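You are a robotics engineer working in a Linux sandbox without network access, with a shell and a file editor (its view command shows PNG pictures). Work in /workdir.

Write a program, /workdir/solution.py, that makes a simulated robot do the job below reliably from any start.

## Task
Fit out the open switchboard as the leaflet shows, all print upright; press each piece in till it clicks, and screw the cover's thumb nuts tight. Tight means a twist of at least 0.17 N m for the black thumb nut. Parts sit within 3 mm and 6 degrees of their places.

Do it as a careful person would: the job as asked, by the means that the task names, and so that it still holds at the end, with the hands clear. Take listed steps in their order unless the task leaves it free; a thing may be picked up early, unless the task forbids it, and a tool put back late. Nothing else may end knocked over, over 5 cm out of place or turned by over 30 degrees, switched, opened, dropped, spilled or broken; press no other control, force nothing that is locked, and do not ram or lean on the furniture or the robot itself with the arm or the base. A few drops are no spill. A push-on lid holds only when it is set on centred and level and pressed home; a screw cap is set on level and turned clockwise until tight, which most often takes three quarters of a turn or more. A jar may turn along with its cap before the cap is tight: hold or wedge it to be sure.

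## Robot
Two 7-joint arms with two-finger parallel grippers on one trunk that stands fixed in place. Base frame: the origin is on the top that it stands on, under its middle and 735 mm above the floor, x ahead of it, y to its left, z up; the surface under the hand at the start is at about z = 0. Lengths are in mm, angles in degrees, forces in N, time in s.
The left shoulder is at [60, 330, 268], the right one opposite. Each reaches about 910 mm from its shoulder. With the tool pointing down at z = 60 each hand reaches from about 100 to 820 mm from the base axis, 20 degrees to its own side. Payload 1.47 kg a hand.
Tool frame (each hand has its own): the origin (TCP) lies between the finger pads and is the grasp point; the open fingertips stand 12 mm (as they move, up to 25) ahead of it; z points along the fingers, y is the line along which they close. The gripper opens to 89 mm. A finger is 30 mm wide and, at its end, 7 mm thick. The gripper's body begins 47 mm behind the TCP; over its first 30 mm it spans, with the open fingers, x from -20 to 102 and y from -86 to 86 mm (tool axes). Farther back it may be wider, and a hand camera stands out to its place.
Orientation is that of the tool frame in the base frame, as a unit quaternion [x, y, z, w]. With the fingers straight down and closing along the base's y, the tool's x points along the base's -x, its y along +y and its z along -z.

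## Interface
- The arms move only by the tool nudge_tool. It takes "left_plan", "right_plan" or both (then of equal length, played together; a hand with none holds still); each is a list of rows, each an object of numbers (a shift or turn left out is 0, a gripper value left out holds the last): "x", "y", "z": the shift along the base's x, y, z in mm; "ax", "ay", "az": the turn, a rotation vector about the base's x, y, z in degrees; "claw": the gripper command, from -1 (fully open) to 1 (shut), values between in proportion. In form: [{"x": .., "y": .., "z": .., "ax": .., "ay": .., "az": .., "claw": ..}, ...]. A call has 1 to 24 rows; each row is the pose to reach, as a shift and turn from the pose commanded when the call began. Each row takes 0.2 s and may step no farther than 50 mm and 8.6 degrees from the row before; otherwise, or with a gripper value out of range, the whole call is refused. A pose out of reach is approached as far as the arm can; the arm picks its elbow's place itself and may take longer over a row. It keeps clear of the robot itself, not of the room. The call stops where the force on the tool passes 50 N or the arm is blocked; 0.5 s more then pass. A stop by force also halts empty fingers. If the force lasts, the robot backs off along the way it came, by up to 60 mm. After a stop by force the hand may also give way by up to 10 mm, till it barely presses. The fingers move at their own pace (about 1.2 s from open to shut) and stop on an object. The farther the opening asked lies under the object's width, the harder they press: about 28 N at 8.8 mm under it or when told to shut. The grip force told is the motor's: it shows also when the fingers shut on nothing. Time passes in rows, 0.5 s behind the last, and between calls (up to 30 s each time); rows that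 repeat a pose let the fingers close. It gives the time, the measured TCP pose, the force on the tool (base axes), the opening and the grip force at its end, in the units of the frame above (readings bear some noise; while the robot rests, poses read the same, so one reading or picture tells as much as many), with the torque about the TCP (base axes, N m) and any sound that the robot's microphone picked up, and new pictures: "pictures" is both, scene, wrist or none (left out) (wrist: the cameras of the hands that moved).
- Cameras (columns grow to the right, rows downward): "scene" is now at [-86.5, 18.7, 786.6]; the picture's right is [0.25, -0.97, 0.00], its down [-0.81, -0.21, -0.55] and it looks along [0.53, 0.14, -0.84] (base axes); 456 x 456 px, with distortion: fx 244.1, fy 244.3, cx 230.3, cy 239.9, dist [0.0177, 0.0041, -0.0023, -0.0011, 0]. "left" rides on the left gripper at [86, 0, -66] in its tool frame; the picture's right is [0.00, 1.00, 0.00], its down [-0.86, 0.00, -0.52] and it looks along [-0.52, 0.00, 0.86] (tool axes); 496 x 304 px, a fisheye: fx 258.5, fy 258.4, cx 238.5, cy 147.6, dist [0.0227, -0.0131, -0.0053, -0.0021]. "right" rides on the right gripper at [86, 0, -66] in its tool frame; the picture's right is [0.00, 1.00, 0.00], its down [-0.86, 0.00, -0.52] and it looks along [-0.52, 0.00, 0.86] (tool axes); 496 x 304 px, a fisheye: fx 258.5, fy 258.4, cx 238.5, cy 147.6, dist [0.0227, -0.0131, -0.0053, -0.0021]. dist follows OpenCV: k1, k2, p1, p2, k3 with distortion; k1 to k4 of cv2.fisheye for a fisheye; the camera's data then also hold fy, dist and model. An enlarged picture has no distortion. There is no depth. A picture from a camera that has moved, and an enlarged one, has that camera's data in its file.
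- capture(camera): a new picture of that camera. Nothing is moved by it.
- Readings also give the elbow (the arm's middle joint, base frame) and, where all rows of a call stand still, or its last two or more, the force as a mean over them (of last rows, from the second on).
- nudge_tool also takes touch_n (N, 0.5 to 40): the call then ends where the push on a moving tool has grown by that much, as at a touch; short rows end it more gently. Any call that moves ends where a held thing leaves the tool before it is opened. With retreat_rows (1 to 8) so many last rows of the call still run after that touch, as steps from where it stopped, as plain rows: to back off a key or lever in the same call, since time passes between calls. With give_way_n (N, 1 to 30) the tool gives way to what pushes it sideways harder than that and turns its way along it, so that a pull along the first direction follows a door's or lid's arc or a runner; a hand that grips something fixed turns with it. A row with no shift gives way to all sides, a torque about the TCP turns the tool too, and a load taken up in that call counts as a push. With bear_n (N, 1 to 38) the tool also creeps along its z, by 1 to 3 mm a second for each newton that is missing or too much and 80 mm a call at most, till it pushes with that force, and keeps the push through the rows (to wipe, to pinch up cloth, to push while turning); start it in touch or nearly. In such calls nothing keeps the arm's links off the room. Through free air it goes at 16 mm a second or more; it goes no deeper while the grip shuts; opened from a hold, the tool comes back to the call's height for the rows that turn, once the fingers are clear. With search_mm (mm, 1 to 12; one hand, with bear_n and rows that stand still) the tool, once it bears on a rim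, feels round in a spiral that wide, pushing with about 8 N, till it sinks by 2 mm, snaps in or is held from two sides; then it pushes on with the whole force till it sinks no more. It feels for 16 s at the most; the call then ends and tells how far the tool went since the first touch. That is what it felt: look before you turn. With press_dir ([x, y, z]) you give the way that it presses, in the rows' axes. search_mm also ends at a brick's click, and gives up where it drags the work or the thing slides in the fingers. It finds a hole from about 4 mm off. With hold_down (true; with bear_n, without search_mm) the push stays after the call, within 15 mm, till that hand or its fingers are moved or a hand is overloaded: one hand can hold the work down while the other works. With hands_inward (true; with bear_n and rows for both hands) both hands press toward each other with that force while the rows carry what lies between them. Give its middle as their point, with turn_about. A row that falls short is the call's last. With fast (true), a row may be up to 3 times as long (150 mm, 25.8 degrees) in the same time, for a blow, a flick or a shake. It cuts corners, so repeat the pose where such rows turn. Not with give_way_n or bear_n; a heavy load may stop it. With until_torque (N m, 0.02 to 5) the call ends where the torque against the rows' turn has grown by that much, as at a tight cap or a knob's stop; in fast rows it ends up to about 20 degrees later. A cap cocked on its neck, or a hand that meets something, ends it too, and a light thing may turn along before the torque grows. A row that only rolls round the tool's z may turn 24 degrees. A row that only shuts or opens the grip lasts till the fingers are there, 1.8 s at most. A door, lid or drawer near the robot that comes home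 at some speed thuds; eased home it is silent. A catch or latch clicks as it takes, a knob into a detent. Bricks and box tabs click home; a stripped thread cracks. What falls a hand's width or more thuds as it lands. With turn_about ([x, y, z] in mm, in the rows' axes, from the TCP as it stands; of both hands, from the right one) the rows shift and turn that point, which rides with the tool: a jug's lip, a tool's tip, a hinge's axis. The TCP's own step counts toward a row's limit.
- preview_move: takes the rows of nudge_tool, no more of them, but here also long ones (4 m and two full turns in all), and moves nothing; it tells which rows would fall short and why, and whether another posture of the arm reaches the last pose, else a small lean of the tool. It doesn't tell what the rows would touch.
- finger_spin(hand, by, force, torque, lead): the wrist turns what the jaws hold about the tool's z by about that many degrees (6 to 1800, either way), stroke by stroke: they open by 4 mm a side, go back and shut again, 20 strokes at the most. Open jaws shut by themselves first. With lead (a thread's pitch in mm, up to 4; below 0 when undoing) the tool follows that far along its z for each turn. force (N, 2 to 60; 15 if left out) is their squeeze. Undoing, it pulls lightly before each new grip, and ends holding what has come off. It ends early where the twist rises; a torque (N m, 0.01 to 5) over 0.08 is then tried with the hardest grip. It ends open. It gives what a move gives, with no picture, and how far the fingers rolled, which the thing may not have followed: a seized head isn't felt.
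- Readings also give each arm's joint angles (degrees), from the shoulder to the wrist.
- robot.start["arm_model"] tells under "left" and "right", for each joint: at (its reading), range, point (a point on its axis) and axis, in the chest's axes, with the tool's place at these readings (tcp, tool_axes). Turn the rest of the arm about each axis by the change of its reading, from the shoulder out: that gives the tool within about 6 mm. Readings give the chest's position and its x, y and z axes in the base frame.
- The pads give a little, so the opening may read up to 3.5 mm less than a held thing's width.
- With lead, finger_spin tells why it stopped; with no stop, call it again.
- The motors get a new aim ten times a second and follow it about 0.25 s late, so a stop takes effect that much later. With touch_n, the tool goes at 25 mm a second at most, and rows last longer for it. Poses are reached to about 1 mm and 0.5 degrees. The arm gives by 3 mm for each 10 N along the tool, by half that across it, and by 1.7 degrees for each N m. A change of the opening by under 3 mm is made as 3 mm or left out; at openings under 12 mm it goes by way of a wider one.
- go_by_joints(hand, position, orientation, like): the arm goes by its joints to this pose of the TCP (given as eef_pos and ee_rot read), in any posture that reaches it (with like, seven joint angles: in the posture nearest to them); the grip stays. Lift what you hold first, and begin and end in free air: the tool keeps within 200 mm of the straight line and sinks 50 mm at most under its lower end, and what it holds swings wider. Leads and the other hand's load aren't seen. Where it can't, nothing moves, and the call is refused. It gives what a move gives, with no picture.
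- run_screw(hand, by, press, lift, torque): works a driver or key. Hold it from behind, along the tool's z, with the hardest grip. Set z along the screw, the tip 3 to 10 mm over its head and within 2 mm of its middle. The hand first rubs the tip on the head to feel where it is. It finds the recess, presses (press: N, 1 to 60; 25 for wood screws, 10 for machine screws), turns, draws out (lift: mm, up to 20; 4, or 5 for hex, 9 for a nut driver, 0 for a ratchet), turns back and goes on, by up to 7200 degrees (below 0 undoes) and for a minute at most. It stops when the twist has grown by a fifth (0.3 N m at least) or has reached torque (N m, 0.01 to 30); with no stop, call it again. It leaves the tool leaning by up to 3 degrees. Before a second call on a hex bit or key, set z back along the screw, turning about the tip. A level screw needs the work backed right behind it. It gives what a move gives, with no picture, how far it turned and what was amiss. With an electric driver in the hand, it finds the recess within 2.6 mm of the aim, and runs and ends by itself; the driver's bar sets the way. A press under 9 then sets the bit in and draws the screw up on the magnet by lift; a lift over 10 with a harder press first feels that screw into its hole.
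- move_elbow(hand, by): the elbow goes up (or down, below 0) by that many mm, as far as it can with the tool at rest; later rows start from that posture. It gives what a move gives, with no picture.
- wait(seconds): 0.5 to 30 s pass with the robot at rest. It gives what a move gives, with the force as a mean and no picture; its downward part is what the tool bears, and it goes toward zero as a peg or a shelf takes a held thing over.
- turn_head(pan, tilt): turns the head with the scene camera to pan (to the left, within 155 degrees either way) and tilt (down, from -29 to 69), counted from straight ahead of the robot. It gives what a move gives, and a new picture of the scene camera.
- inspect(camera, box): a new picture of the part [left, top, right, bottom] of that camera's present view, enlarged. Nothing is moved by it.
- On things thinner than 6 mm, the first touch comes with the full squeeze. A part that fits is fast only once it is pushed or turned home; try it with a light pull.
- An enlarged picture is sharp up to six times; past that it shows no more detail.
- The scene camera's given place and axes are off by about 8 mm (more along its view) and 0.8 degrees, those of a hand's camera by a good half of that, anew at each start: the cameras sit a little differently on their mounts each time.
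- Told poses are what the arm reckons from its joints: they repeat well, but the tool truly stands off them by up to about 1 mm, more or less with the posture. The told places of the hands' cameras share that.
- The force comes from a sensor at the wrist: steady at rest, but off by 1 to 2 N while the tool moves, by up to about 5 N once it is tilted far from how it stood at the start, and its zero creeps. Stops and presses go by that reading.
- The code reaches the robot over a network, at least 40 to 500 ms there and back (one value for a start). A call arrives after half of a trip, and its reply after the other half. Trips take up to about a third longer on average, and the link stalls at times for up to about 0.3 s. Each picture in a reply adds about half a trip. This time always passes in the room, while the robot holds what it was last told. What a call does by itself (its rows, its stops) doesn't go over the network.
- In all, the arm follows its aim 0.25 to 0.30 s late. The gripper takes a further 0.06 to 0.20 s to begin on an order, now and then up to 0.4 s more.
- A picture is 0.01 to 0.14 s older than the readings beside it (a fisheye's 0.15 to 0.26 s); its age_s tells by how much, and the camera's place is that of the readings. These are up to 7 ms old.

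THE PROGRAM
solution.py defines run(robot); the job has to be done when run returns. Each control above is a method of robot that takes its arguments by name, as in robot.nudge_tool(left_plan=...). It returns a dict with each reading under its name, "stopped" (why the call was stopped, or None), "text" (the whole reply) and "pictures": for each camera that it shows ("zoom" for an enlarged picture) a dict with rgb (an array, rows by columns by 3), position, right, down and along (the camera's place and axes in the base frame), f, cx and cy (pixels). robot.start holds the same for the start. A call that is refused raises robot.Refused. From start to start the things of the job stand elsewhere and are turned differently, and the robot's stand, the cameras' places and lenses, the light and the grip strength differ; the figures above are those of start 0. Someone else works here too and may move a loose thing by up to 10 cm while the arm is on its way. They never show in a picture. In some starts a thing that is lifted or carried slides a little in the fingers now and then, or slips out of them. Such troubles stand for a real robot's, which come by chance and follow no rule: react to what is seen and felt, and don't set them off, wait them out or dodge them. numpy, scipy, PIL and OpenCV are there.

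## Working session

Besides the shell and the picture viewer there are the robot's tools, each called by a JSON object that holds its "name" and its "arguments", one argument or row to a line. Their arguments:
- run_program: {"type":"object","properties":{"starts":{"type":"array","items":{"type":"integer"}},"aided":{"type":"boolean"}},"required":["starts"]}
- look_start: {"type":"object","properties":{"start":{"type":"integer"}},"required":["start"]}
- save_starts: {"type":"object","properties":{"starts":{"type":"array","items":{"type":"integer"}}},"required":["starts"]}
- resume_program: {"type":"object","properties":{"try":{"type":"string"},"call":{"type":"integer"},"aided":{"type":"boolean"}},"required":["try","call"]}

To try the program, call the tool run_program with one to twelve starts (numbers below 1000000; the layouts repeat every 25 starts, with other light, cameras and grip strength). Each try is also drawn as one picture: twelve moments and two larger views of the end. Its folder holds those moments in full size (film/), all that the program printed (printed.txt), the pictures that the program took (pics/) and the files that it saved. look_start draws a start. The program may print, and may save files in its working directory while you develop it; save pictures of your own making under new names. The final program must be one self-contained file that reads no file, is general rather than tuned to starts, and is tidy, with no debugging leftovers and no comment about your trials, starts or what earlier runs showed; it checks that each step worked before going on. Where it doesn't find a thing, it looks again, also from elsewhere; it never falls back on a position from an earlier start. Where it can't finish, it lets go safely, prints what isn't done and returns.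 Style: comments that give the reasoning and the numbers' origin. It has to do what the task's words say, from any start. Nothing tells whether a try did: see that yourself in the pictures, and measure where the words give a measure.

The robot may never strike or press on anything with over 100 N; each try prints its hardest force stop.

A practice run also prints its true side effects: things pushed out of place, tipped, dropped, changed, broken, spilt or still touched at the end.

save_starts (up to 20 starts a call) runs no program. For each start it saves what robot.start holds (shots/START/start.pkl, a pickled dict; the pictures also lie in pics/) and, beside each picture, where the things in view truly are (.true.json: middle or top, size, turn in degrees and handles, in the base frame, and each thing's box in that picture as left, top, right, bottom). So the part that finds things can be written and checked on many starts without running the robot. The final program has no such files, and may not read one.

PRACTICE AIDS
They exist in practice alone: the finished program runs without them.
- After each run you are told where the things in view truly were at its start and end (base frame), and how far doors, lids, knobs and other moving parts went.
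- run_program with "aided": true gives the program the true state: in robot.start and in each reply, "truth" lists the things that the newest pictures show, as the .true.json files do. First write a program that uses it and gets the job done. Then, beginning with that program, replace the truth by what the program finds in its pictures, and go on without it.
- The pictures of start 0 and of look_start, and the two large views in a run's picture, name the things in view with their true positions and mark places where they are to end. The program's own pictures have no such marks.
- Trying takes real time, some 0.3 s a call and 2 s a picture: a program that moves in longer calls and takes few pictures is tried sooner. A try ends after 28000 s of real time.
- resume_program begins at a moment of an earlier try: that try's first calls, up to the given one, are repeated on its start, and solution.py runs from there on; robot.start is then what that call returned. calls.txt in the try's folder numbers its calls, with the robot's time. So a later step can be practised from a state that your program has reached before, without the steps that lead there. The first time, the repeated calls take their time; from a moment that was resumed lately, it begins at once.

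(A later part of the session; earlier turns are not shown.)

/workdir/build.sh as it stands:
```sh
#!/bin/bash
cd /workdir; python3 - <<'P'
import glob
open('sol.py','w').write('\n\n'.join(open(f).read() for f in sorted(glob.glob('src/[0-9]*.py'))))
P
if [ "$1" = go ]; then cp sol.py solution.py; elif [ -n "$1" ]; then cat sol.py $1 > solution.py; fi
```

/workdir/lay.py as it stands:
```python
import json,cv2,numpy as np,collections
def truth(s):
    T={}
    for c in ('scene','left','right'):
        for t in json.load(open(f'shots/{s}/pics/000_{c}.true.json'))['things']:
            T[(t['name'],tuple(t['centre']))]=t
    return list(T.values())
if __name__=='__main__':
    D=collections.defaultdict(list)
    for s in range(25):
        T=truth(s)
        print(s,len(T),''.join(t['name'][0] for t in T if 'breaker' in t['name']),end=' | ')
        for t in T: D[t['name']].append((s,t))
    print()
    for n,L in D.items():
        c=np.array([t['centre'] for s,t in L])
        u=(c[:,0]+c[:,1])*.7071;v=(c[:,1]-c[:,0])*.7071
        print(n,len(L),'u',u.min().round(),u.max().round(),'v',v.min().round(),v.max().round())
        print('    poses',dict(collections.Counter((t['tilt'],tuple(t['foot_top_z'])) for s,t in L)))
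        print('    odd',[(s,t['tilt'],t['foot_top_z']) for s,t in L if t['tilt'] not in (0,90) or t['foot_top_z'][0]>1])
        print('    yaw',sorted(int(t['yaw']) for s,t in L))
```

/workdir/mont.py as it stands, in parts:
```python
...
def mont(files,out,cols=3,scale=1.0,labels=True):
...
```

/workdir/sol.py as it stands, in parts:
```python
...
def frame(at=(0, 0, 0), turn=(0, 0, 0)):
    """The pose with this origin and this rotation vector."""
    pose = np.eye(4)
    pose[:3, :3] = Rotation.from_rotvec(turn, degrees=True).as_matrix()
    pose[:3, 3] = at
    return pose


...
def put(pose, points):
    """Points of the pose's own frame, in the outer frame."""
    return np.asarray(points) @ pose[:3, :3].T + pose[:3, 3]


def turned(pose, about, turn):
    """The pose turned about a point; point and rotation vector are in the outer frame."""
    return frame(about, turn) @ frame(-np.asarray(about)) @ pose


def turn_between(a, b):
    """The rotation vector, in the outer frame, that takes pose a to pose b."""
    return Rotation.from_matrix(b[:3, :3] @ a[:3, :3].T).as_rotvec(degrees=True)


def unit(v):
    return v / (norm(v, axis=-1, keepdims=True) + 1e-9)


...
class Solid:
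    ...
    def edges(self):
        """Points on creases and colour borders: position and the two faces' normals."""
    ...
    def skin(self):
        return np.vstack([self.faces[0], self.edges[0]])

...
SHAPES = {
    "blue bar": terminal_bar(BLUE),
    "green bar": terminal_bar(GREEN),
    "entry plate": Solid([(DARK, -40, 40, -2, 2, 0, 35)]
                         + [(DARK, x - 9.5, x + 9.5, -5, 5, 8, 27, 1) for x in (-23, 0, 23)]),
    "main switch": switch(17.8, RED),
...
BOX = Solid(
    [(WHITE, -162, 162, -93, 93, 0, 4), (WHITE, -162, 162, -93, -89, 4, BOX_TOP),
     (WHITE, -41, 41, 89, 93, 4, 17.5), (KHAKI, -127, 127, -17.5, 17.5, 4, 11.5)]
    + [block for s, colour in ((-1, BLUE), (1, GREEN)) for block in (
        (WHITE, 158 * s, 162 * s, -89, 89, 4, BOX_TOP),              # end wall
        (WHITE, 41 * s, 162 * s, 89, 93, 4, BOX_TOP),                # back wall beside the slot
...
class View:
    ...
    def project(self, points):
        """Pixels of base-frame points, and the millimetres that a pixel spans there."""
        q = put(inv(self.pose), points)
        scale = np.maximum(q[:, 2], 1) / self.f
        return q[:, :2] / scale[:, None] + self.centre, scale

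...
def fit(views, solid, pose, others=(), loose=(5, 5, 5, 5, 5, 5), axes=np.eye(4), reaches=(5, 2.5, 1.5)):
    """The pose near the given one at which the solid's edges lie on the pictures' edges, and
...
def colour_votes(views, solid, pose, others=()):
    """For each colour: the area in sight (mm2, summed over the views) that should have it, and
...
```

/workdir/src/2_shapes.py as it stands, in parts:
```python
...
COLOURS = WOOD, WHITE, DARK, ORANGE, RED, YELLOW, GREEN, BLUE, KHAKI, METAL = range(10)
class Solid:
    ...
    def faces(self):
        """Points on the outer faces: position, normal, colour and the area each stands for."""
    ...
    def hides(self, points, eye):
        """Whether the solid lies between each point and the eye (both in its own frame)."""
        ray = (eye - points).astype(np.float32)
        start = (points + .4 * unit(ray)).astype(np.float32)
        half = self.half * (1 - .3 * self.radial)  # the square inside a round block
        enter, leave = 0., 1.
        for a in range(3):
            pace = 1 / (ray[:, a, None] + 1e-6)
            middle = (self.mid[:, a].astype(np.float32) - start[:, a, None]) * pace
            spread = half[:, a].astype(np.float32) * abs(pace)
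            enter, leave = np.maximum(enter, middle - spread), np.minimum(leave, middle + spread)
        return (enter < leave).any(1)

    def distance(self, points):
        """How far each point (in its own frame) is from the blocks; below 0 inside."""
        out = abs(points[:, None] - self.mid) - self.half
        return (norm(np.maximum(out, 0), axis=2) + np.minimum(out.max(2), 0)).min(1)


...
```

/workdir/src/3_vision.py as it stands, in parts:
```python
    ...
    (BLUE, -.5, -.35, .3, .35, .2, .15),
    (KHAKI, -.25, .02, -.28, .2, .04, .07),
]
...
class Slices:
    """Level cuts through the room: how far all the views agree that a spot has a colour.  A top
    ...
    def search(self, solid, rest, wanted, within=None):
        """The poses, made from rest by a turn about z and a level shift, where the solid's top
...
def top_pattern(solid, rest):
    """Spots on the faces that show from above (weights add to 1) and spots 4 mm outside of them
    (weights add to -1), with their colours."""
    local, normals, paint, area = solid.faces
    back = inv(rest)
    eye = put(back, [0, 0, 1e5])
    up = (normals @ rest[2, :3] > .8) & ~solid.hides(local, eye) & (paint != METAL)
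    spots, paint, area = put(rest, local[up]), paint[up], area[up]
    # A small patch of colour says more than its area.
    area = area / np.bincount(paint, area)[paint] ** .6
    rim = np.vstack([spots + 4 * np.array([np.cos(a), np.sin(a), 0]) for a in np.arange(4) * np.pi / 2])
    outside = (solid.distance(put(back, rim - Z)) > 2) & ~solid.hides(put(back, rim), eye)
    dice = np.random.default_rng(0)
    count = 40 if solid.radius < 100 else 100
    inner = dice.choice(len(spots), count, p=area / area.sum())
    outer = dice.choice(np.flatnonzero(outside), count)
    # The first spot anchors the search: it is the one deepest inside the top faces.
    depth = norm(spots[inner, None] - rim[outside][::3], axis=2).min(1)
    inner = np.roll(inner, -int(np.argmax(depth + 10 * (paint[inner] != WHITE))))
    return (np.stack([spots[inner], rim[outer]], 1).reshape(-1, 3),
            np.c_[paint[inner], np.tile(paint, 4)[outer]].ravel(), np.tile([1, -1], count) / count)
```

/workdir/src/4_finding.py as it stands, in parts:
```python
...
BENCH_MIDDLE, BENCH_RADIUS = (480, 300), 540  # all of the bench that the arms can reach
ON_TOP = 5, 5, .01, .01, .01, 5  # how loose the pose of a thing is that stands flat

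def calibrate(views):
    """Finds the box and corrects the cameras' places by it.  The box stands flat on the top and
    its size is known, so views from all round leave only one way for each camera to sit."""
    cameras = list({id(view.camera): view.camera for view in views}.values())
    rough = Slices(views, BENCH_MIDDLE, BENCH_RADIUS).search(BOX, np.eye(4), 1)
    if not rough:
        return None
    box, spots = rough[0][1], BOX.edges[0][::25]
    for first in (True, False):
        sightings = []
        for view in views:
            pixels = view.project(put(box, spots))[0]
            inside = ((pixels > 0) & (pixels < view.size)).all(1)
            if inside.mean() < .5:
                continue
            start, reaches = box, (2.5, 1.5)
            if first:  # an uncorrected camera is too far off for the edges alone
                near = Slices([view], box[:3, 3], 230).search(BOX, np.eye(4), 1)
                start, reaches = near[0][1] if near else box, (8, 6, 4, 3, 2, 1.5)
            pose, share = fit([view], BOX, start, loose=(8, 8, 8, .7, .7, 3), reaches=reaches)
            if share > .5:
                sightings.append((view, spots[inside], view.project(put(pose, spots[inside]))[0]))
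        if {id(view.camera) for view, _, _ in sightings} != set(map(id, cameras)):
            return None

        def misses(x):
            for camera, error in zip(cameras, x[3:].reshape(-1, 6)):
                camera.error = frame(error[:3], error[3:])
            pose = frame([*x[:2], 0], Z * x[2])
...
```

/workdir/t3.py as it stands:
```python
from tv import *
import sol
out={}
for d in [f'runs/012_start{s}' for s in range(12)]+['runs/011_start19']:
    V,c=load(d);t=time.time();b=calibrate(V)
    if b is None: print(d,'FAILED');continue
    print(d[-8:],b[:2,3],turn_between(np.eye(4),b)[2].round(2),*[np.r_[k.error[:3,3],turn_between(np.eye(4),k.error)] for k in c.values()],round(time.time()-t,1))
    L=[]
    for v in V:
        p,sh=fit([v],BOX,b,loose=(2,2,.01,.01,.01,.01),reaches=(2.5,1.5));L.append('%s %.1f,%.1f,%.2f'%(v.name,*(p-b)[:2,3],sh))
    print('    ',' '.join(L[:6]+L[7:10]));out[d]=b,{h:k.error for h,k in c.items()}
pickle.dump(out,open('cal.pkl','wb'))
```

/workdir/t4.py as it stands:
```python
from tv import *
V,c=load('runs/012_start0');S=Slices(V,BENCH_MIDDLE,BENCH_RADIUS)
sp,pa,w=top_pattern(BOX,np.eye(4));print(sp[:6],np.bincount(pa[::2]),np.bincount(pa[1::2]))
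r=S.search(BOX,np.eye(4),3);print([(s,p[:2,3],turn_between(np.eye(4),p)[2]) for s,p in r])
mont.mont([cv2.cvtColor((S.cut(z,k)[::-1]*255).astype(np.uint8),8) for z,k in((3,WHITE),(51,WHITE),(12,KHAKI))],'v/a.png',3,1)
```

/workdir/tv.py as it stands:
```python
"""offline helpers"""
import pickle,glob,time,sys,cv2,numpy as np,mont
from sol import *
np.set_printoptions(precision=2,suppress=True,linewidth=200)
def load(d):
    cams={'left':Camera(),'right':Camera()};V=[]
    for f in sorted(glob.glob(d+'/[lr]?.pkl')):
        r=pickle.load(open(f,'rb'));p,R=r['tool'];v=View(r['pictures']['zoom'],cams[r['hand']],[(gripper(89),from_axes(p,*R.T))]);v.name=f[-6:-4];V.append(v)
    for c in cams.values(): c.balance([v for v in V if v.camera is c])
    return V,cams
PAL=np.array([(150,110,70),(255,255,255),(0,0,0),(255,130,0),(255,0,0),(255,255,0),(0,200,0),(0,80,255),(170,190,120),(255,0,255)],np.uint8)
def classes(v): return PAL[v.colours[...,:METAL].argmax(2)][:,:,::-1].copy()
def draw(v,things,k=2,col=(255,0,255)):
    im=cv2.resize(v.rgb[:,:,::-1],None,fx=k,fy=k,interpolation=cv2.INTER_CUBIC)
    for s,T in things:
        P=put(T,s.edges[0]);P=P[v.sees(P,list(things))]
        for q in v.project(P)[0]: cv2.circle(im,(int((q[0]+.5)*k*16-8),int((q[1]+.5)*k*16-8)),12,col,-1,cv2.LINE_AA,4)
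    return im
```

View /workdir/v/a.png

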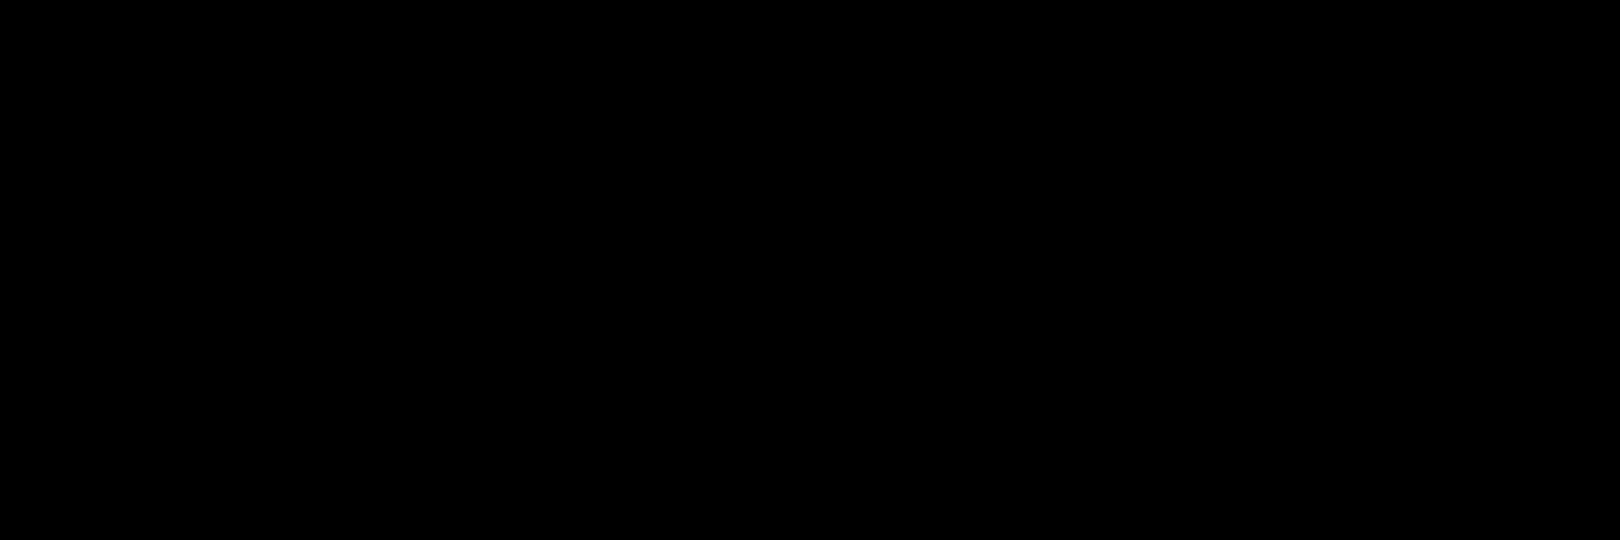

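```bash
cd /workdir; python3 - <<'E'
s=open('src/2_shapes.py').read()
s=s.replace("enter, leave = 0., 1.","enter, leave = 0., 1 - 30 / norm(ray, axis=1)[:, None]  # not the camera's own housing")
open('src/2_shapes.py','w').write(s)
s=open('src/3_vision.py').read()
old=s[s.index("    # A small patch of colour says"):]
new='''    rim = np.vstack([spots + 4 * np.array([np.cos(a), np.sin(a), 0]) for a in np.arange(4) * np.pi / 2])
    outside = (solid.distance(put(back, rim - Z)) > 2) & ~solid.hides(put(back, rim), eye)
    rim, rim_paint = rim[outside], np.tile(paint, 4)[outside]
    # A small patch of colour says more than its area.
    shares = np.bincount(paint, area, len(COLOURS)) ** .4
    dice, count = np.random.default_rng(0), 40 if solid.radius < 100 else 100
    inner, outer = (dice.choice(len(p), count, p=p / p.sum()) for p in (
        shares[c] / np.bincount(c)[c] for c in (paint, rim_paint)))
    # The first spot anchors the search: it is the one deepest inside the top faces.
    inner = np.roll(inner, -int(np.argmax(norm(spots[inner, None] - rim[::3], axis=2).min(1))))
    return (np.stack([spots[inner], rim[outer]], 1).reshape(-1, 3),
            np.c_[paint[inner], rim_paint[outer]].ravel(), np.tile([1, -1], count) / count)
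'''
open('src/3_vision.py','w').write(s.replace(old,new))
E
./build.sh; python3 t4.py; time python3 t3.py
```

```text
[[   0.    -80.76    4.  ]
 [  61.42   75.95   31.3 ]
 [-129.6    22.03    4.  ]
 [ 135.5     2.5    26.5 ]
 [ 119.63   80.76    4.  ]
 [ -36.83   91.2    52.1 ]] [ 0 49  0  0  0  0 15  8 28] [ 0 77  0  0  0  0 11 12]
[(np.float32(0.33766076), array([708.01, 606.06]), np.float64(-47.985666129855545)), (np.float32(0.33427405), array([705.47, 613.94]), np.float64(-51.802355229184535)), (np.float32(0.33015513), array([712.17, 596.02]), np.float64(-46.077321580191054))]
runs/012_start0 FAILED
runs/012_start1 FAILED
runs/012_start2 FAILED
runs/012_start3 FAILED
runs/012_start4 FAILED
runs/012_start5 FAILED
runs/012_start6 FAILED
runs/012_start7 FAILED
runs/012_start8 FAILED
runs/012_start9 FAILED
runs/012_start10 FAILED
runs/012_start11 FAILED
runs/011_start19 FAILED
real	0m8.535s
user	0m9.257s
sys	0m0.769s
```

View /workdir/v/a.png

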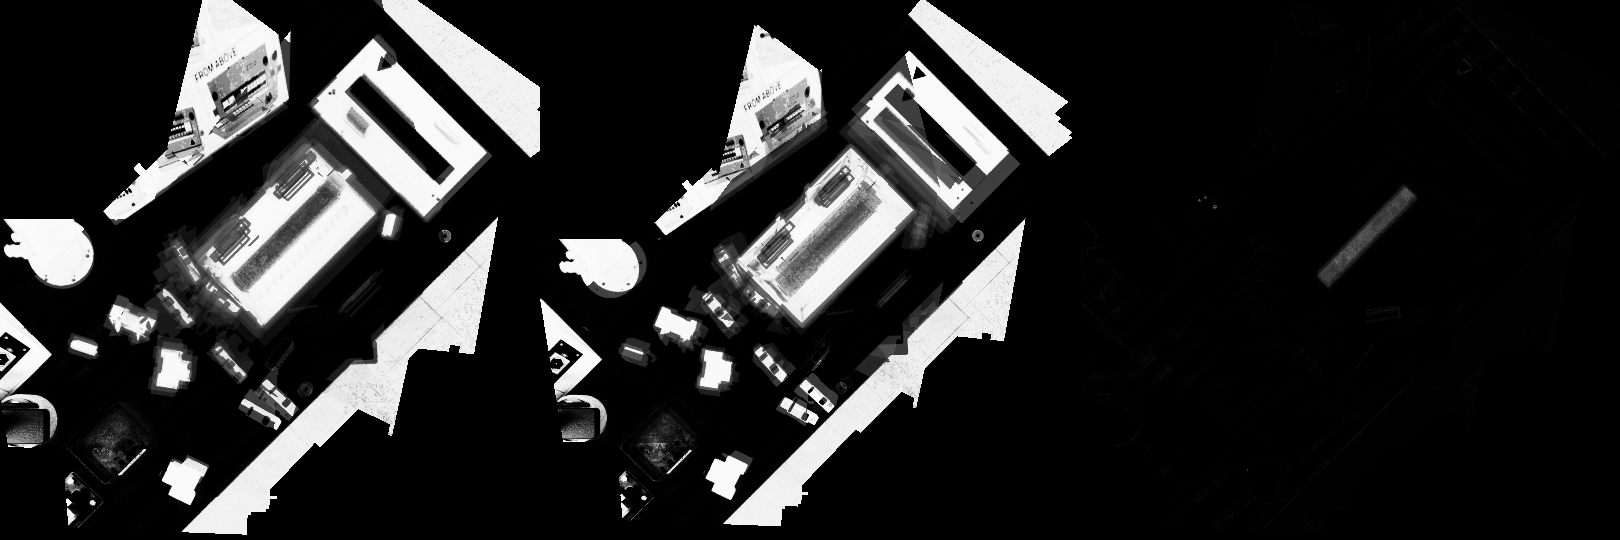

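```bash
cd /workdir; python3 - <<'E'
s=open('src/4_finding.py').read()
s=s.replace('''def calibrate(views):
    """Finds the box and corrects the cameras' places by it.  The box stands flat on the top and
    its size is known, so views from all round leave only one way for each camera to sit."""
    cameras = list({id(view.camera): view.camera for view in views}.values())
    rough = Slices(views, BENCH_MIDDLE, BENCH_RADIUS).search(BOX, np.eye(4), 1)
    if not rough:
        return None
    box, spots = rough[0][1], BOX.edges[0][::25]
''','''def calibrate(views, box):
    """Corrects the cameras' places and the box's rough pose, or returns None.  The box stands
    flat and its size is known, so views from all round leave one way for each camera to sit."""
    cameras = list({id(view.camera): view.camera for view in views}.values())
    for camera in cameras:
        camera.error = np.eye(4)
    spots = BOX.edges[0][::25]
''')
open('src/4_finding.py','w').write(s)
s=open('src/3_vision.py').read()
s=s.replace("(KHAKI, -.25, .02, -.28, .2, .04, .07)","(KHAKI, -.2, .02, -.2, .2, .03, .06)")
open('src/3_vision.py','w').write(s)
E
sed -i 's/b=calibrate(V)/b=calibrate(V,frame((509,367,0),Z*45))/' t3.py; ./build.sh; time python3 t3.py
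```

```text
runs/012_start0 FAILED
runs/012_start1 FAILED
runs/012_start2 FAILED
runs/012_start3 FAILED
runs/012_start4 FAILED
runs/012_start5 FAILED
runs/012_start6 FAILED
runs/012_start7 FAILED
runs/012_start8 FAILED
runs/012_start9 FAILED
runs/012_start10 FAILED
runs/012_start11 FAILED
runs/011_start19 FAILED
real	0m9.588s
user	0m9.539s
sys	0m0.240s
```

```bash
cd /workdir; cat > t4.py <<'E'
from tv import *
V,c=load('runs/012_start2');box=frame((509,367,0),Z*45);ims=[]
for v in V:
    pixels=v.project(put(box,BOX.edges[0]))[0];ins=((pixels>0)&(pixels<v.size)).all(1).mean()
    if ins<.5: continue
    near=Slices([v],box[:3,3],230).search(BOX,np.eye(4),1)
    st=near[0][1] if near else box
    t=time.time();p,sh=fit([v],BOX,st,loose=(8,8,8,.7,.7,3),reaches=(8,6,4,3,2,1.5))
    print(v.name,ins.round(2),near and near[0][0],st[:2,3],turn_between(box,st),p[:3,3],turn_between(box,p),sh,time.time()-t);ims.append(draw(v,[(BOX,p)]))
mont.mont(ims,'v/a.png',3,.6)
E
python3 t4.py
```

```text
l1 1.0 0.37992147 [450.04 325.66] [ 0.    0.   -5.88] [450.48 324.71   3.91] [ 0.91  0.52 -5.88] 0.16334598338128267 0.029432058334350586
l3 1.0 0.3496471 [461.01 336.8 ] [ 0.    0.   -4.92] [467.1  339.12  14.04] [-0.42  0.06 -4.22] 0.15365427570516776 0.02973628044128418
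l4 0.79 0.39466667 [467.01 324.8 ] [ 0.    0.   -4.92] [472.52 326.92  10.42] [-0.6  -0.66 -3.79] 0.13303861152912966 0.027274131774902344
l7 1.0 0.29243135 [587.21 416.26] [  0.     0.   -83.44] [591.97 411.96  -3.29] [ -0.15  -0.03 -80.03] 0.10920242422452128 0.03516268730163574
r0 1.0 0.43717644 [466.33 340.91] [ 0.   0.  -9.7] [469.35 342.59  -1.83] [ 0.37  0.07 -7.8 ] 0.14612636800258533 0.03231024742126465
r1 1.0 0.47890192 [469.09 344.5 ] [ 0.    0.   -6.83] [472.48 342.22  -0.51] [ 1.08 -0.08 -4.14] 0.18128669697367125 0.0334172248840332
```

View /workdir/v/a.png

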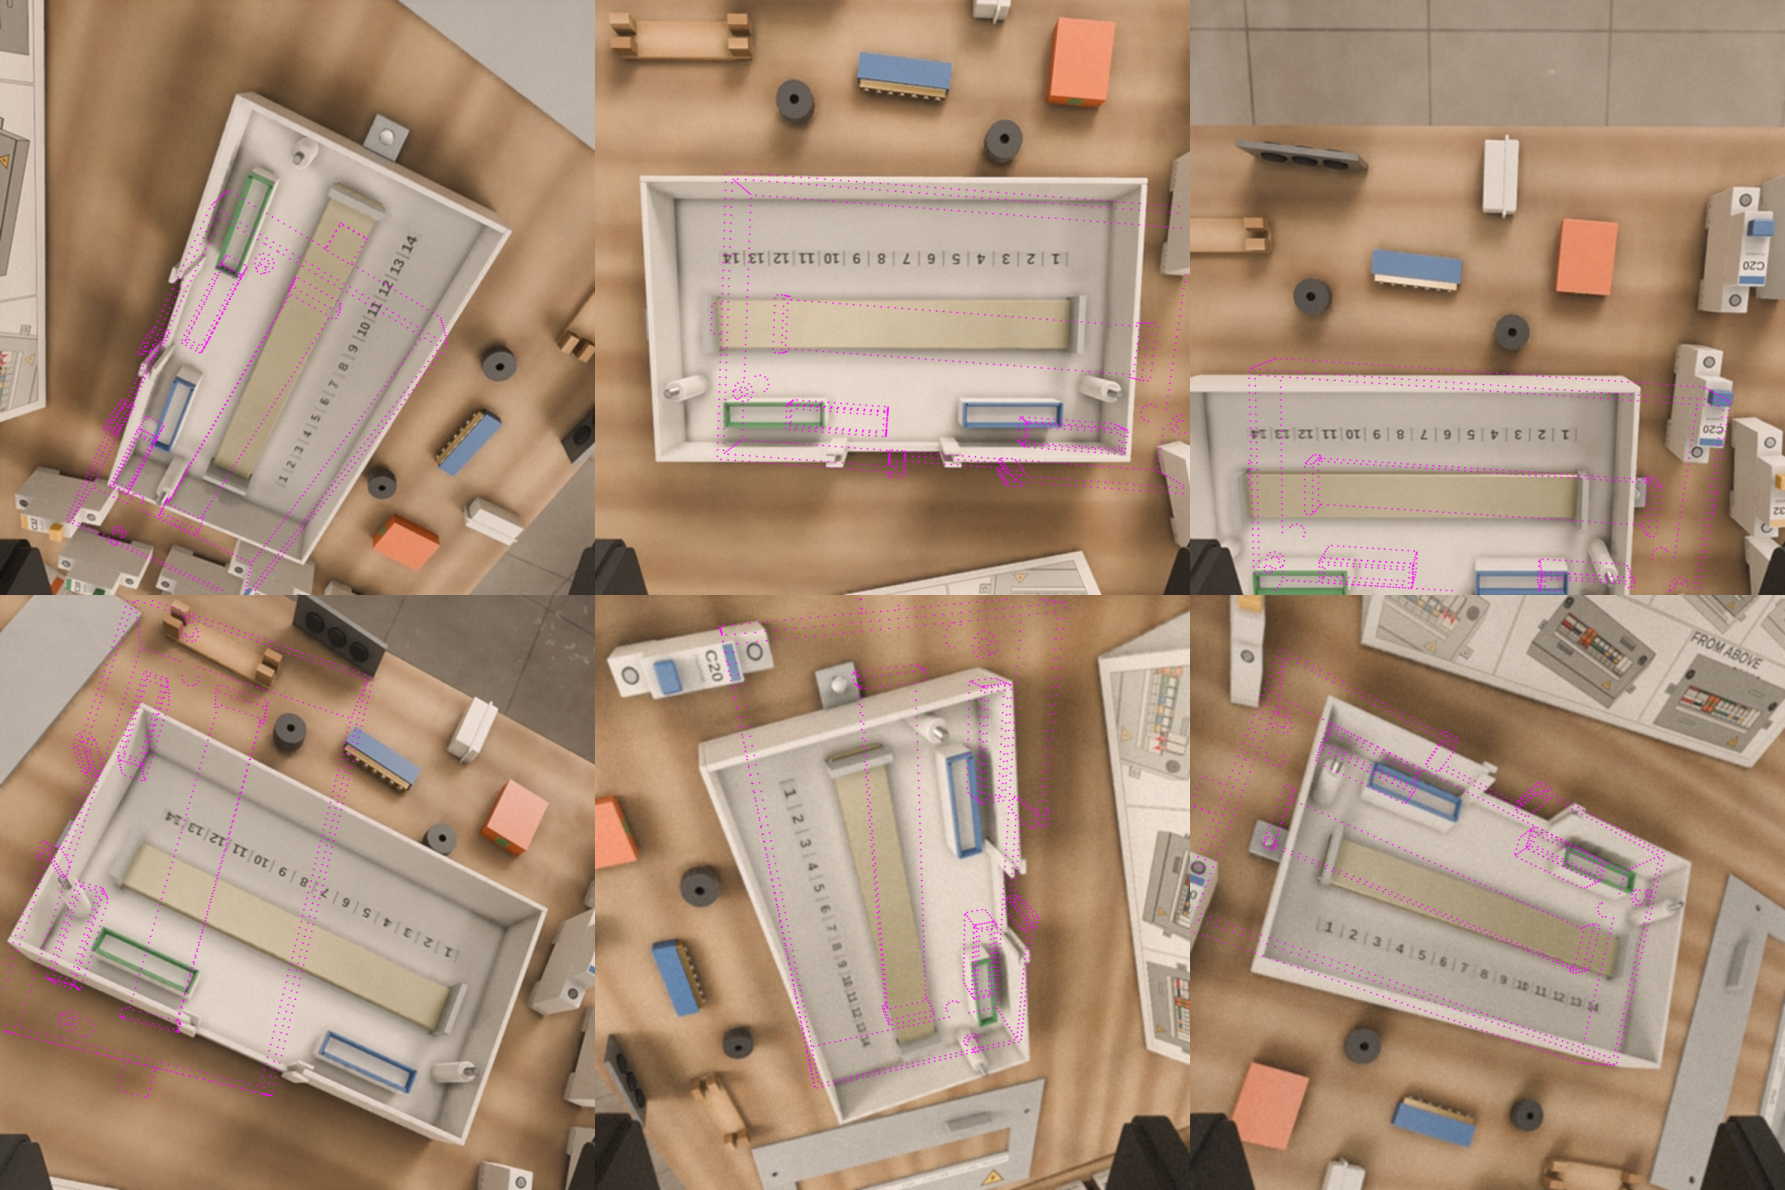

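```bash
cd /workdir; python3 - <<'E'
s=open('src/4_finding.py').read()
old=s[s.index("            start, reaches = box, (2.5, 1.5)"):s.index("            if share > .5:")]
new='''            # An uncorrected camera may be 12 mm off, so the first round tries starts all round.
            steps, reaches = ((-8, 0, 8), (7, 5, 4, 3, 2, 1.5)) if first else ((0,), (2.5, 1.5))
            pose, share = max((fit([view], BOX, frame((x, y, 0)) @ box, loose=(8, 8, 8, .7, .7, 2),
                                   reaches=reaches) for x in steps for y in steps), key=lambda f: f[1])
'''
open('src/4_finding.py','w').write(s.replace(old,new))
E
./build.sh; python3 - <<'E'
s=open('t3.py').read()
s=s.replace("b=calibrate(V,frame((509,367,0),Z*45))","g=max((fit([V[3]],BOX,frame((509+x,367+y,0),Z*45),reaches=(7,5,3,1.5)) for x in range(-24,25,8) for y in range(-24,25,8)),key=lambda f:f[1])[0];b=calibrate(V,frame([*g[:2,3],0],Z*turn_between(np.eye(4),g)[2]))")
open('t3.py','w').write(s)
E
time python3 t3.py
```

```text
2_start0 [508.87 366.9 ] 44.89 [-1.6   1.92 -1.03 -0.46  0.11  0.12] [ 3.57 -4.13  3.13 -0.11 -0.62  0.01] 2.4
     l0 -0.8,1.3,0.79 l1 -0.4,-0.3,0.70 l2 -0.0,0.3,0.72 l3 0.2,-0.1,0.69 l4 -0.4,0.1,0.72 l5 -0.0,-0.5,0.72 l7 0.1,-0.2,0.73 r0 0.5,0.1,0.70 r1 -0.4,0.5,0.75
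2_start1 [508.61 365.84] 45.02 [-1.76  1.79  2.25  0.01 -0.22  0.05] [ 1.14 -6.15 -0.64  0.33 -0.26 -0.45] 2.2
     l0 1.3,0.3,0.75 l1 -0.3,-0.3,0.67 l2 0.1,-0.8,0.63 l3 0.0,0.2,0.66 l4 -0.1,-0.2,0.61 l5 -0.7,-0.2,0.65 l7 0.3,-0.3,0.68 r0 0.4,0.3,0.62 r1 -0.6,0.4,0.59
2_start2 [509.32 367.34] 45.12 [-2.31 -0.1   9.81  0.24  0.3  -0.13] [ 2.99 -0.75 -2.76 -0.48  0.13 -0.46] 2.3
     l0 -0.3,1.1,0.76 l1 -0.1,-0.2,0.72 l2 0.8,-0.0,0.67 l3 0.0,-0.1,0.71 l4 -0.1,0.0,0.70 l5 -0.3,-0.4,0.72 l7 0.0,0.1,0.75 r0 0.1,0.1,0.62 r1 -0.2,0.2,0.61
2_start3 [508.53 369.  ] 45.24 [ 1.33  3.78  3.07 -0.11  0.25  0.33] [10.18 -3.74  1.56  0.42 -0.58 -0.45] 2.0
     l0 0.6,-0.8,0.78 l1 -0.2,0.3,0.68 l2 -0.3,-0.5,0.71 l3 -0.3,-0.2,0.66 l4 -0.1,0.3,0.71 l5 -1.3,0.5,0.68 l7 -0.1,1.1,0.70 r0 0.1,-0.7,0.64 r1 0.6,0.3,0.71
2_start4 [509.83 368.  ] 44.88 [-1.76 -2.32 -4.13  0.38 -0.34  0.73] [ 0.99 -1.12 -8.24 -0.44 -0.36 -0.16] 2.3
     l0 1.3,0.3,0.55 l1 -0.5,-0.3,0.67 l2 0.1,-1.2,0.74 l3 -0.1,0.1,0.68 l4 -0.1,0.0,0.73 l5 -1.6,-1.1,0.74 l7 0.3,-0.2,0.71 r0 0.5,0.3,0.69 r1 -0.6,0.5,0.74
2_start5 [508.71 367.49] 45.05 [ 0.54 -3.64  4.69 -0.51  0.11 -0.05] [  6.01  -1.65 -11.09   0.48  -0.22   0.16] 2.1
     l0 -0.1,2.4,0.77 l1 -0.4,0.2,0.72 l2 0.4,0.6,0.69 l3 -0.3,-0.1,0.68 l4 -0.0,0.0,0.71 l5 -0.2,0.0,0.71 l7 0.1,-0.3,0.70 r0 0.3,-0.7,0.61 r1 0.4,0.6,0.61
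2_start6 [508.49 367.21] 45.09 [-3.61 -6.62  3.82 -0.16  0.08 -1.14] [ 6.02  0.21 -5.02 -0.58 -0.65 -0.42] 2.3
     l0 -0.1,-0.5,0.73 l1 -0.1,0.0,0.72 l2 0.6,-0.8,0.70 l3 -1.3,0.2,0.69 l4 -0.1,-0.4,0.69 l5 -0.0,-0.4,0.68 l7 1.0,0.6,0.74 r0 -0.2,-0.5,0.67 r1 0.5,-0.0,0.68
2_start7 [509.67 368.02] 45.07 [ 0.19 -3.69 -1.51 -0.26  0.2   0.4 ] [ 3.65  0.17 -1.29 -0.44 -0.25 -0.24] 2.3
     l0 0.1,-0.4,0.80 l1 -0.2,-0.3,0.73 l2 0.3,-1.4,0.72 l3 -0.9,-0.0,0.72 l4 0.0,-0.6,0.72 l5 -0.5,-1.3,0.74 l7 1.1,0.6,0.74 r0 0.2,0.0,0.63 r1 -0.2,0.2,0.63
2_start8 [507.81 367.18] 45.58 [ 4.59  0.53  1.23 -0.05 -0.49 -0.34] [-5.73 -4.47  0.15  0.22 -0.07 -0.51] 2.2
     l0 -0.2,-0.2,0.63 l1 -0.1,-0.3,0.67 l2 0.9,-0.1,0.66 l3 0.0,0.3,0.67 l4 0.0,-0.2,0.64 l5 -2.0,0.3,0.62 l7 0.3,-0.3,0.59 r0 0.2,0.5,0.62 r1 -0.5,0.1,0.62
2_start9 [509.23 367.4 ] 45.03 [ 0.33 -1.75  3.1   0.36 -0.16  0.01] [-1.32  0.81 10.34  0.39 -0.1  -0.27] 2.3
     l0 0.7,0.0,0.76 l1 -0.3,-0.5,0.74 l2 -0.5,-1.7,0.71 l3 -0.7,-0.1,0.70 l4 -0.1,0.1,0.71 l5 -1.3,-1.4,0.65 l7 1.5,0.1,0.65 r0 0.3,0.3,0.63 r1 -0.5,0.3,0.67
_start10 [509.36 368.09] 44.98 [-2.47  2.24  3.85  0.03  0.19  0.14] [ 4.62 -2.99 -0.4  -0.5  -0.51 -0.21] 2.6
     l0 0.9,0.8,0.72 l1 -0.2,-0.3,0.65 l2 -0.1,-0.6,0.64 l3 -0.1,-0.2,0.65 l4 -0.1,-0.5,0.66 l5 0.0,-0.6,0.70 l7 0.2,0.3,0.70 r0 0.3,0.2,0.62 r1 -0.4,0.3,0.65
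_start11 [509.66 365.26] 44.76 [-4.48 -3.4   3.12 -0.47 -0.19  0.48] [ 0.3  -2.28 -3.86  0.22 -0.13 -0.09] 2.4
     l0 1.3,1.0,0.55 l1 -0.2,-0.2,0.63 l2 -0.3,1.0,0.71 l3 0.0,-0.1,0.65 l4 -0.2,0.4,0.66 l5 0.5,-0.5,0.68 l7 0.4,0.1,0.60 r0 -0.1,0.3,0.69 r1 -0.2,-0.2,0.72
_start19 [507.82 369.12] 45.31 [ 5.99 -1.52  5.8   0.5  -0.28 -0.19] [-0.96 -4.94  9.92 -0.26 -0.29 -0.51] 2.3
     l0 0.6,-1.1,0.71 l1 -0.3,-0.4,0.68 l2 0.3,-0.5,0.67 l3 0.0,-0.2,0.69 l4 -0.3,-0.3,0.69 l5 -1.3,-0.1,0.71 l7 0.1,0.0,0.73 r0 0.4,0.3,0.69 r1 -0.4,0.4,0.66
real	0m31.123s
user	0m33.824s
sys	0m0.100s
```

```bash
cd /workdir; cat >> src/4_finding.py <<'E'


# ---------------------------------------------------------------------------------------------
# Finding the loose pieces.
# ---------------------------------------------------------------------------------------------
# Kinds with the same body, which only a lever's colour tells apart.
LOOKALIKES = ({"main switch", "leakage switch"}, {"green breaker", "blue breaker", "yellow breaker"})


def resting(kind, rare):
    """Poses in which the piece can rest on the top; the rare ones follow a fall."""
    thin_in_y = kind.endswith(("bar", "plate"))
    if kind in ("cover", "nut"):
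        ups = [Z] + [X] * (rare and kind == "nut")
    elif kind.endswith(("switch", "breaker", "base")):
        ups = [Z, X, -X] + [Y, -Y] * rare + [-Z] * (rare and kind == "surge base")
    else:
        ups = [Z, Y if thin_in_y else X] + [X if thin_in_y else Y] * rare
    for up in ups:
        pose = frame(turn=X * 180 if up[2] < 0 else np.cross(up, Z) * 90)
        yield frame(-Z * put(pose, SHAPES[kind].skin)[:, 2].min()) @ pose


def twin(kind):
    """The half turn after which the piece fills nearly the same room."""
    axis = Y if kind in ("cartridge", "blank", "nut") else Z
    return turned(np.eye(4), SHAPES[kind].centre, axis * 180)


def tell_twins(views, kind, pose, others):
    """Of the kinds and half turns that share this outline: the one whose colours fit best, and
    its lead over the next (mm2 of matching colour)."""
    kinds = next((group for group in LOOKALIKES if kind in group), {kind})
    options = []
    for other, turn in itertools.product(sorted(kinds), (np.eye(4), twin(kind))):
        due, met = colour_votes(views, SHAPES[other], pose @ turn, others)
        options.append(((met - due / 2).sum(), other, pose @ turn))
    options.sort(key=lambda option: -option[0])
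    return *options[0][1:], options[0][0] - options[1][0]


def colour_share(views, solid, pose, others):
    due, met = (votes[:METAL].sum() for votes in colour_votes(views, solid, pose, others))
    return met / (due + 1), due


def overlap(a, pose_a, b, pose_b):
    """Whether two solids reach into one another by more than a fit may be off."""
    if norm(put(pose_a, a.centre) - put(pose_b, b.centre)) > a.radius + b.radius:
        return False
    return max((first.distance(put(inv(here) @ there, second.skin[::5] - 3 * unit(second.skin[::5] - second.centre))) < 0).mean()
               for first, here, second, there in ((a, pose_a, b, pose_b), (b, pose_b, a, pose_a))) > .1


def find(views, wanted, known, middle=BENCH_MIDDLE, radius=BENCH_RADIUS, rare=False, heights=(0,)):
    """Looks for the wanted kinds (one entry a piece) among known (solid, pose) things.  Gives
    (kind, pose) for those that it finds."""
    slices, found = Slices(views, middle, radius), []
    for kind in dict.fromkeys(wanted):
        solid = SHAPES[kind]
        rough = sorted((hit for height in heights for rest in resting(kind, rare)
                        for hit in slices.search(solid, frame(Z * height) @ rest, 8)),
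                       key=lambda hit: -hit[0])
        for score, pose in rough[:6 + 3 * wanted.count(kind)]:
            if any(overlap(solid, pose, *thing) for thing in known):
                continue
            pose, edges = fit(views, solid, pose, known, ON_TOP, reaches=(4, 2.5, 1.5))
            colours, area = colour_share(views, solid, pose, known)
            found.append((edges + colours, kind, pose, score, edges, colours, area))
    found.sort(key=lambda hit: -hit[0])
    return found
E
./build.sh; cat >> tv.py <<'E'
from lay import truth
NAMES={'grey front cover':'cover','cable entry plate':'entry plate','red main switch':'main switch','black leakage switch':'leakage switch','surge protector base':'surge base','orange surge cartridge':'cartridge','green circuit breaker':'green breaker','blue circuit breaker':'blue breaker','yellow circuit breaker':'yellow breaker','blue neutral bar':'blue bar','green earth bar':'green bar','black thumb nut':'nut'}
WANT=['blue bar','green bar','entry plate','main switch','leakage switch','surge base']+['cartridge']*2+['green breaker','blue breaker','yellow breaker']*2+['cover']+['nut','blank']*2
def loadcal(d):
    V,c=load(d);b,e=pickle.load(open('cal.pkl','rb'))[d]
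    for h in c:c[h].error=e[h]
    return V,c,b
def isTrue(s,kind,pose):
    c=put(pose,SHAPES[kind].centre)
    return any(NAMES[t['name']]==kind and norm(c-t['centre'])<5 for t in truth(s%25))
E
cat > t4.py <<'E'
from tv import *
s=int(sys.argv[1]);V,c,b=loadcal(f'runs/012_start{s}');t=time.time();F=find(V,WANT,[(BOX,b)]);print(time.time()-t)
for m,k,p,sc,e,col,a in F[:60]: print('%-15s'%k,'*' if isTrue(s,k,p) else ' ',put(p,SHAPES[k].centre).round(),p[2,:3].round(),'%.2f e%.2f c%.2f %d'%(sc,e,col,a))
E
python3 t4.py 1
```

```text
5.800609827041626
main switch     * [376. -47.  18.] [ 1. -0. -0.] 0.59 e0.70 c0.94 9266
main switch     * [376. -47.  18.] [ 1. -0. -0.] 0.66 e0.70 c0.94 9266
cartridge       * [190. 283.   7.] [1. 0. 0.] 0.49 e0.69 c0.94 5602
cartridge       * [190. 283.   7.] [1. 0. 0.] 0.58 e0.69 c0.94 5602
leakage switch    [376. -47.  18.] [ 1. -0. -0.] 0.57 e0.70 c0.93 9263
cartridge       * [277. -12.   7.] [1. 0. 0.] 0.67 e0.71 c0.90 7045
cartridge       * [190. 283.   7.] [ 1. -0. -0.] 0.57 e0.68 c0.93 5603
cartridge       * [277. -11.   7.] [ 1. -0. -0.] 0.65 e0.70 c0.90 7048
leakage switch  * [333.  70.  18.] [ 1.  0. -0.] 0.58 e0.65 c0.95 18234
blank             [96. 52.  8.] [ 1. -0. -0.] 0.72 e0.63 c0.97 2336
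main switch     * [376. -47.  18.] [-1.  0. -0.] 0.59 e0.66 c0.93 9247
leakage switch    [376. -47.  18.] [-1.  0. -0.] 0.59 e0.66 c0.93 9247
main switch       [333.  70.  18.] [ 1.  0. -0.] 0.49 e0.65 c0.93 18234
blue breaker    * [437. 152.  37.] [ 0. -0.  1.] 0.67 e0.67 c0.90 16274
green breaker   * [448.   9.  37.] [-0. -0.  1.] 0.70 e0.67 c0.89 3825
green breaker   * [260. 227.  37.] [ 0. -0.  1.] 0.51 e0.70 c0.87 10294
cartridge       * [277. -11.   7.] [ 1. -0. -0.] 0.51 e0.66 c0.90 7055
leakage switch  * [333.  70.  18.] [-1. -0.  0.] 0.62 e0.62 c0.94 18156
main switch       [333.  70.  18.] [-1. -0.  0.] 0.61 e0.62 c0.93 18156
blue breaker    * [497. 164.  37.] [-0. -0.  1.] 0.47 e0.66 c0.87 17143
blank             [644. 286.   9.] [ 1. -0. -0.] 0.73 e0.60 c0.92 8637
blue bar        * [696. 236.   5.] [ 0.  1. -0.] 0.89 e0.58 c0.94 5017
nut             * [730. 399.   9.] [-0. -0.  1.] 0.67 e0.63 c0.88 5213
nut             * [730. 399.   9.] [0. 0. 1.] 0.66 e0.63 c0.87 5235
nut             * [730. 399.   9.] [0. 0. 1.] 0.70 e0.63 c0.88 5237
nut             * [730. 399.   9.] [-0. -0.  1.] 0.69 e0.63 c0.88 5242
nut             * [730. 399.   9.] [ 0. -0.  1.] 0.72 e0.63 c0.88 5242
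nut             * [730. 399.   9.] [ 0. -0.  1.] 0.69 e0.63 c0.88 5228
nut             * [730. 399.   9.] [-0. -0.  1.] 0.71 e0.62 c0.88 5228
leakage switch  * [333.  70.  18.] [-1. -0.  0.] 0.51 e0.53 c0.94 18176
main switch       [333.  70.  18.] [-1. -0.  0.] 0.49 e0.53 c0.93 18176
surge base      * [169. 115.  18.] [1. 0. 0.] 0.65 e0.55 c0.92 15835
blank             [644. 286.   9.] [ 1.  0. -0.] 0.70 e0.54 c0.91 8631
blank             [100.  52.   8.] [ 1. -0.  0.] 0.67 e0.43 c0.90 2354
green breaker     [376. -47.   9.] [ 1. -0. -0.] 0.45 e0.38 c0.93 8917
yellow breaker    [376. -47.   9.] [ 1. -0. -0.] 0.45 e0.38 c0.93 8917
blue bar          [703. 240.   5.] [-0.  1. -0.] 0.64 e0.44 c0.86 4819
blue bar        * [698. 232.   6.] [-0.  1. -0.] 0.81 e0.45 c0.84 6008
green bar       * [572. 173.   5.] [ 0.  1. -0.] 0.83 e0.41 c0.87 7621
green bar       * [571. 172.   5.] [0. 1. 0.] 0.79 e0.36 c0.90 7362
surge base        [359. -34.  18.] [ 1.  0. -0.] 0.71 e0.38 c0.87 7369
blank             [642. 285.  12.] [0. 0. 1.] 0.62 e0.33 c0.90 7639
surge base        [321.  52.  18.] [-1.  0. -0.] 0.68 e0.35 c0.88 15013
surge base        [359. -34.  18.] [-1. -0. -0.] 0.72 e0.36 c0.86 7381
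nut               [ 154. -114.    9.] [0. 0. 1.] 0.66 e0.34 c0.88 751
green bar         [577. 161.   6.] [0. 1. 0.] 0.58 e0.39 c0.81 6982
blank             [643. 285.  11.] [-0. -0.  1.] 0.64 e0.28 c0.91 7665
blank             [96. 53. 11.] [0. 0. 1.] 0.63 e0.28 c0.90 2005
blank             [383. -12.   9.] [ 1.  0. -0.] 0.57 e0.33 c0.85 2395
green bar         [565. 187.   5.] [-0.  1. -0.] 0.56 e0.41 c0.76 7911
entry plate       [135. -98.  18.] [-0. -0.  1.] 0.53 e0.31 c0.86 1335
green bar         [572. 168.   5.] [-0.  1. -0.] 0.60 e0.28 c0.86 7205
blank             [434.  19.   9.] [ 1.  0. -0.] 0.59 e0.39 c0.74 2306
yellow breaker    [377. -46.   9.] [-1. -0.  0.] 0.48 e0.21 c0.92 8899
green breaker     [377. -46.   9.] [-1. -0.  0.] 0.49 e0.21 c0.92 8899
blue breaker      [377. -46.   9.] [-1. -0.  0.] 0.49 e0.21 c0.92 8899
green bar         [569. 179.   5.] [ 0.  1. -0.] 0.63 e0.28 c0.83 7610
green bar         [574. 165.   5.] [-0.  1. -0.] 0.63 e0.30 c0.80 7345
entry plate       [ 21. -20.   5.] [0. 1. 0.] 0.56 e0.27 c0.82 2718
green bar         [570. 182.   6.] [ 0.  1. -0.] 0.63 e0.28 c0.75 7970
```

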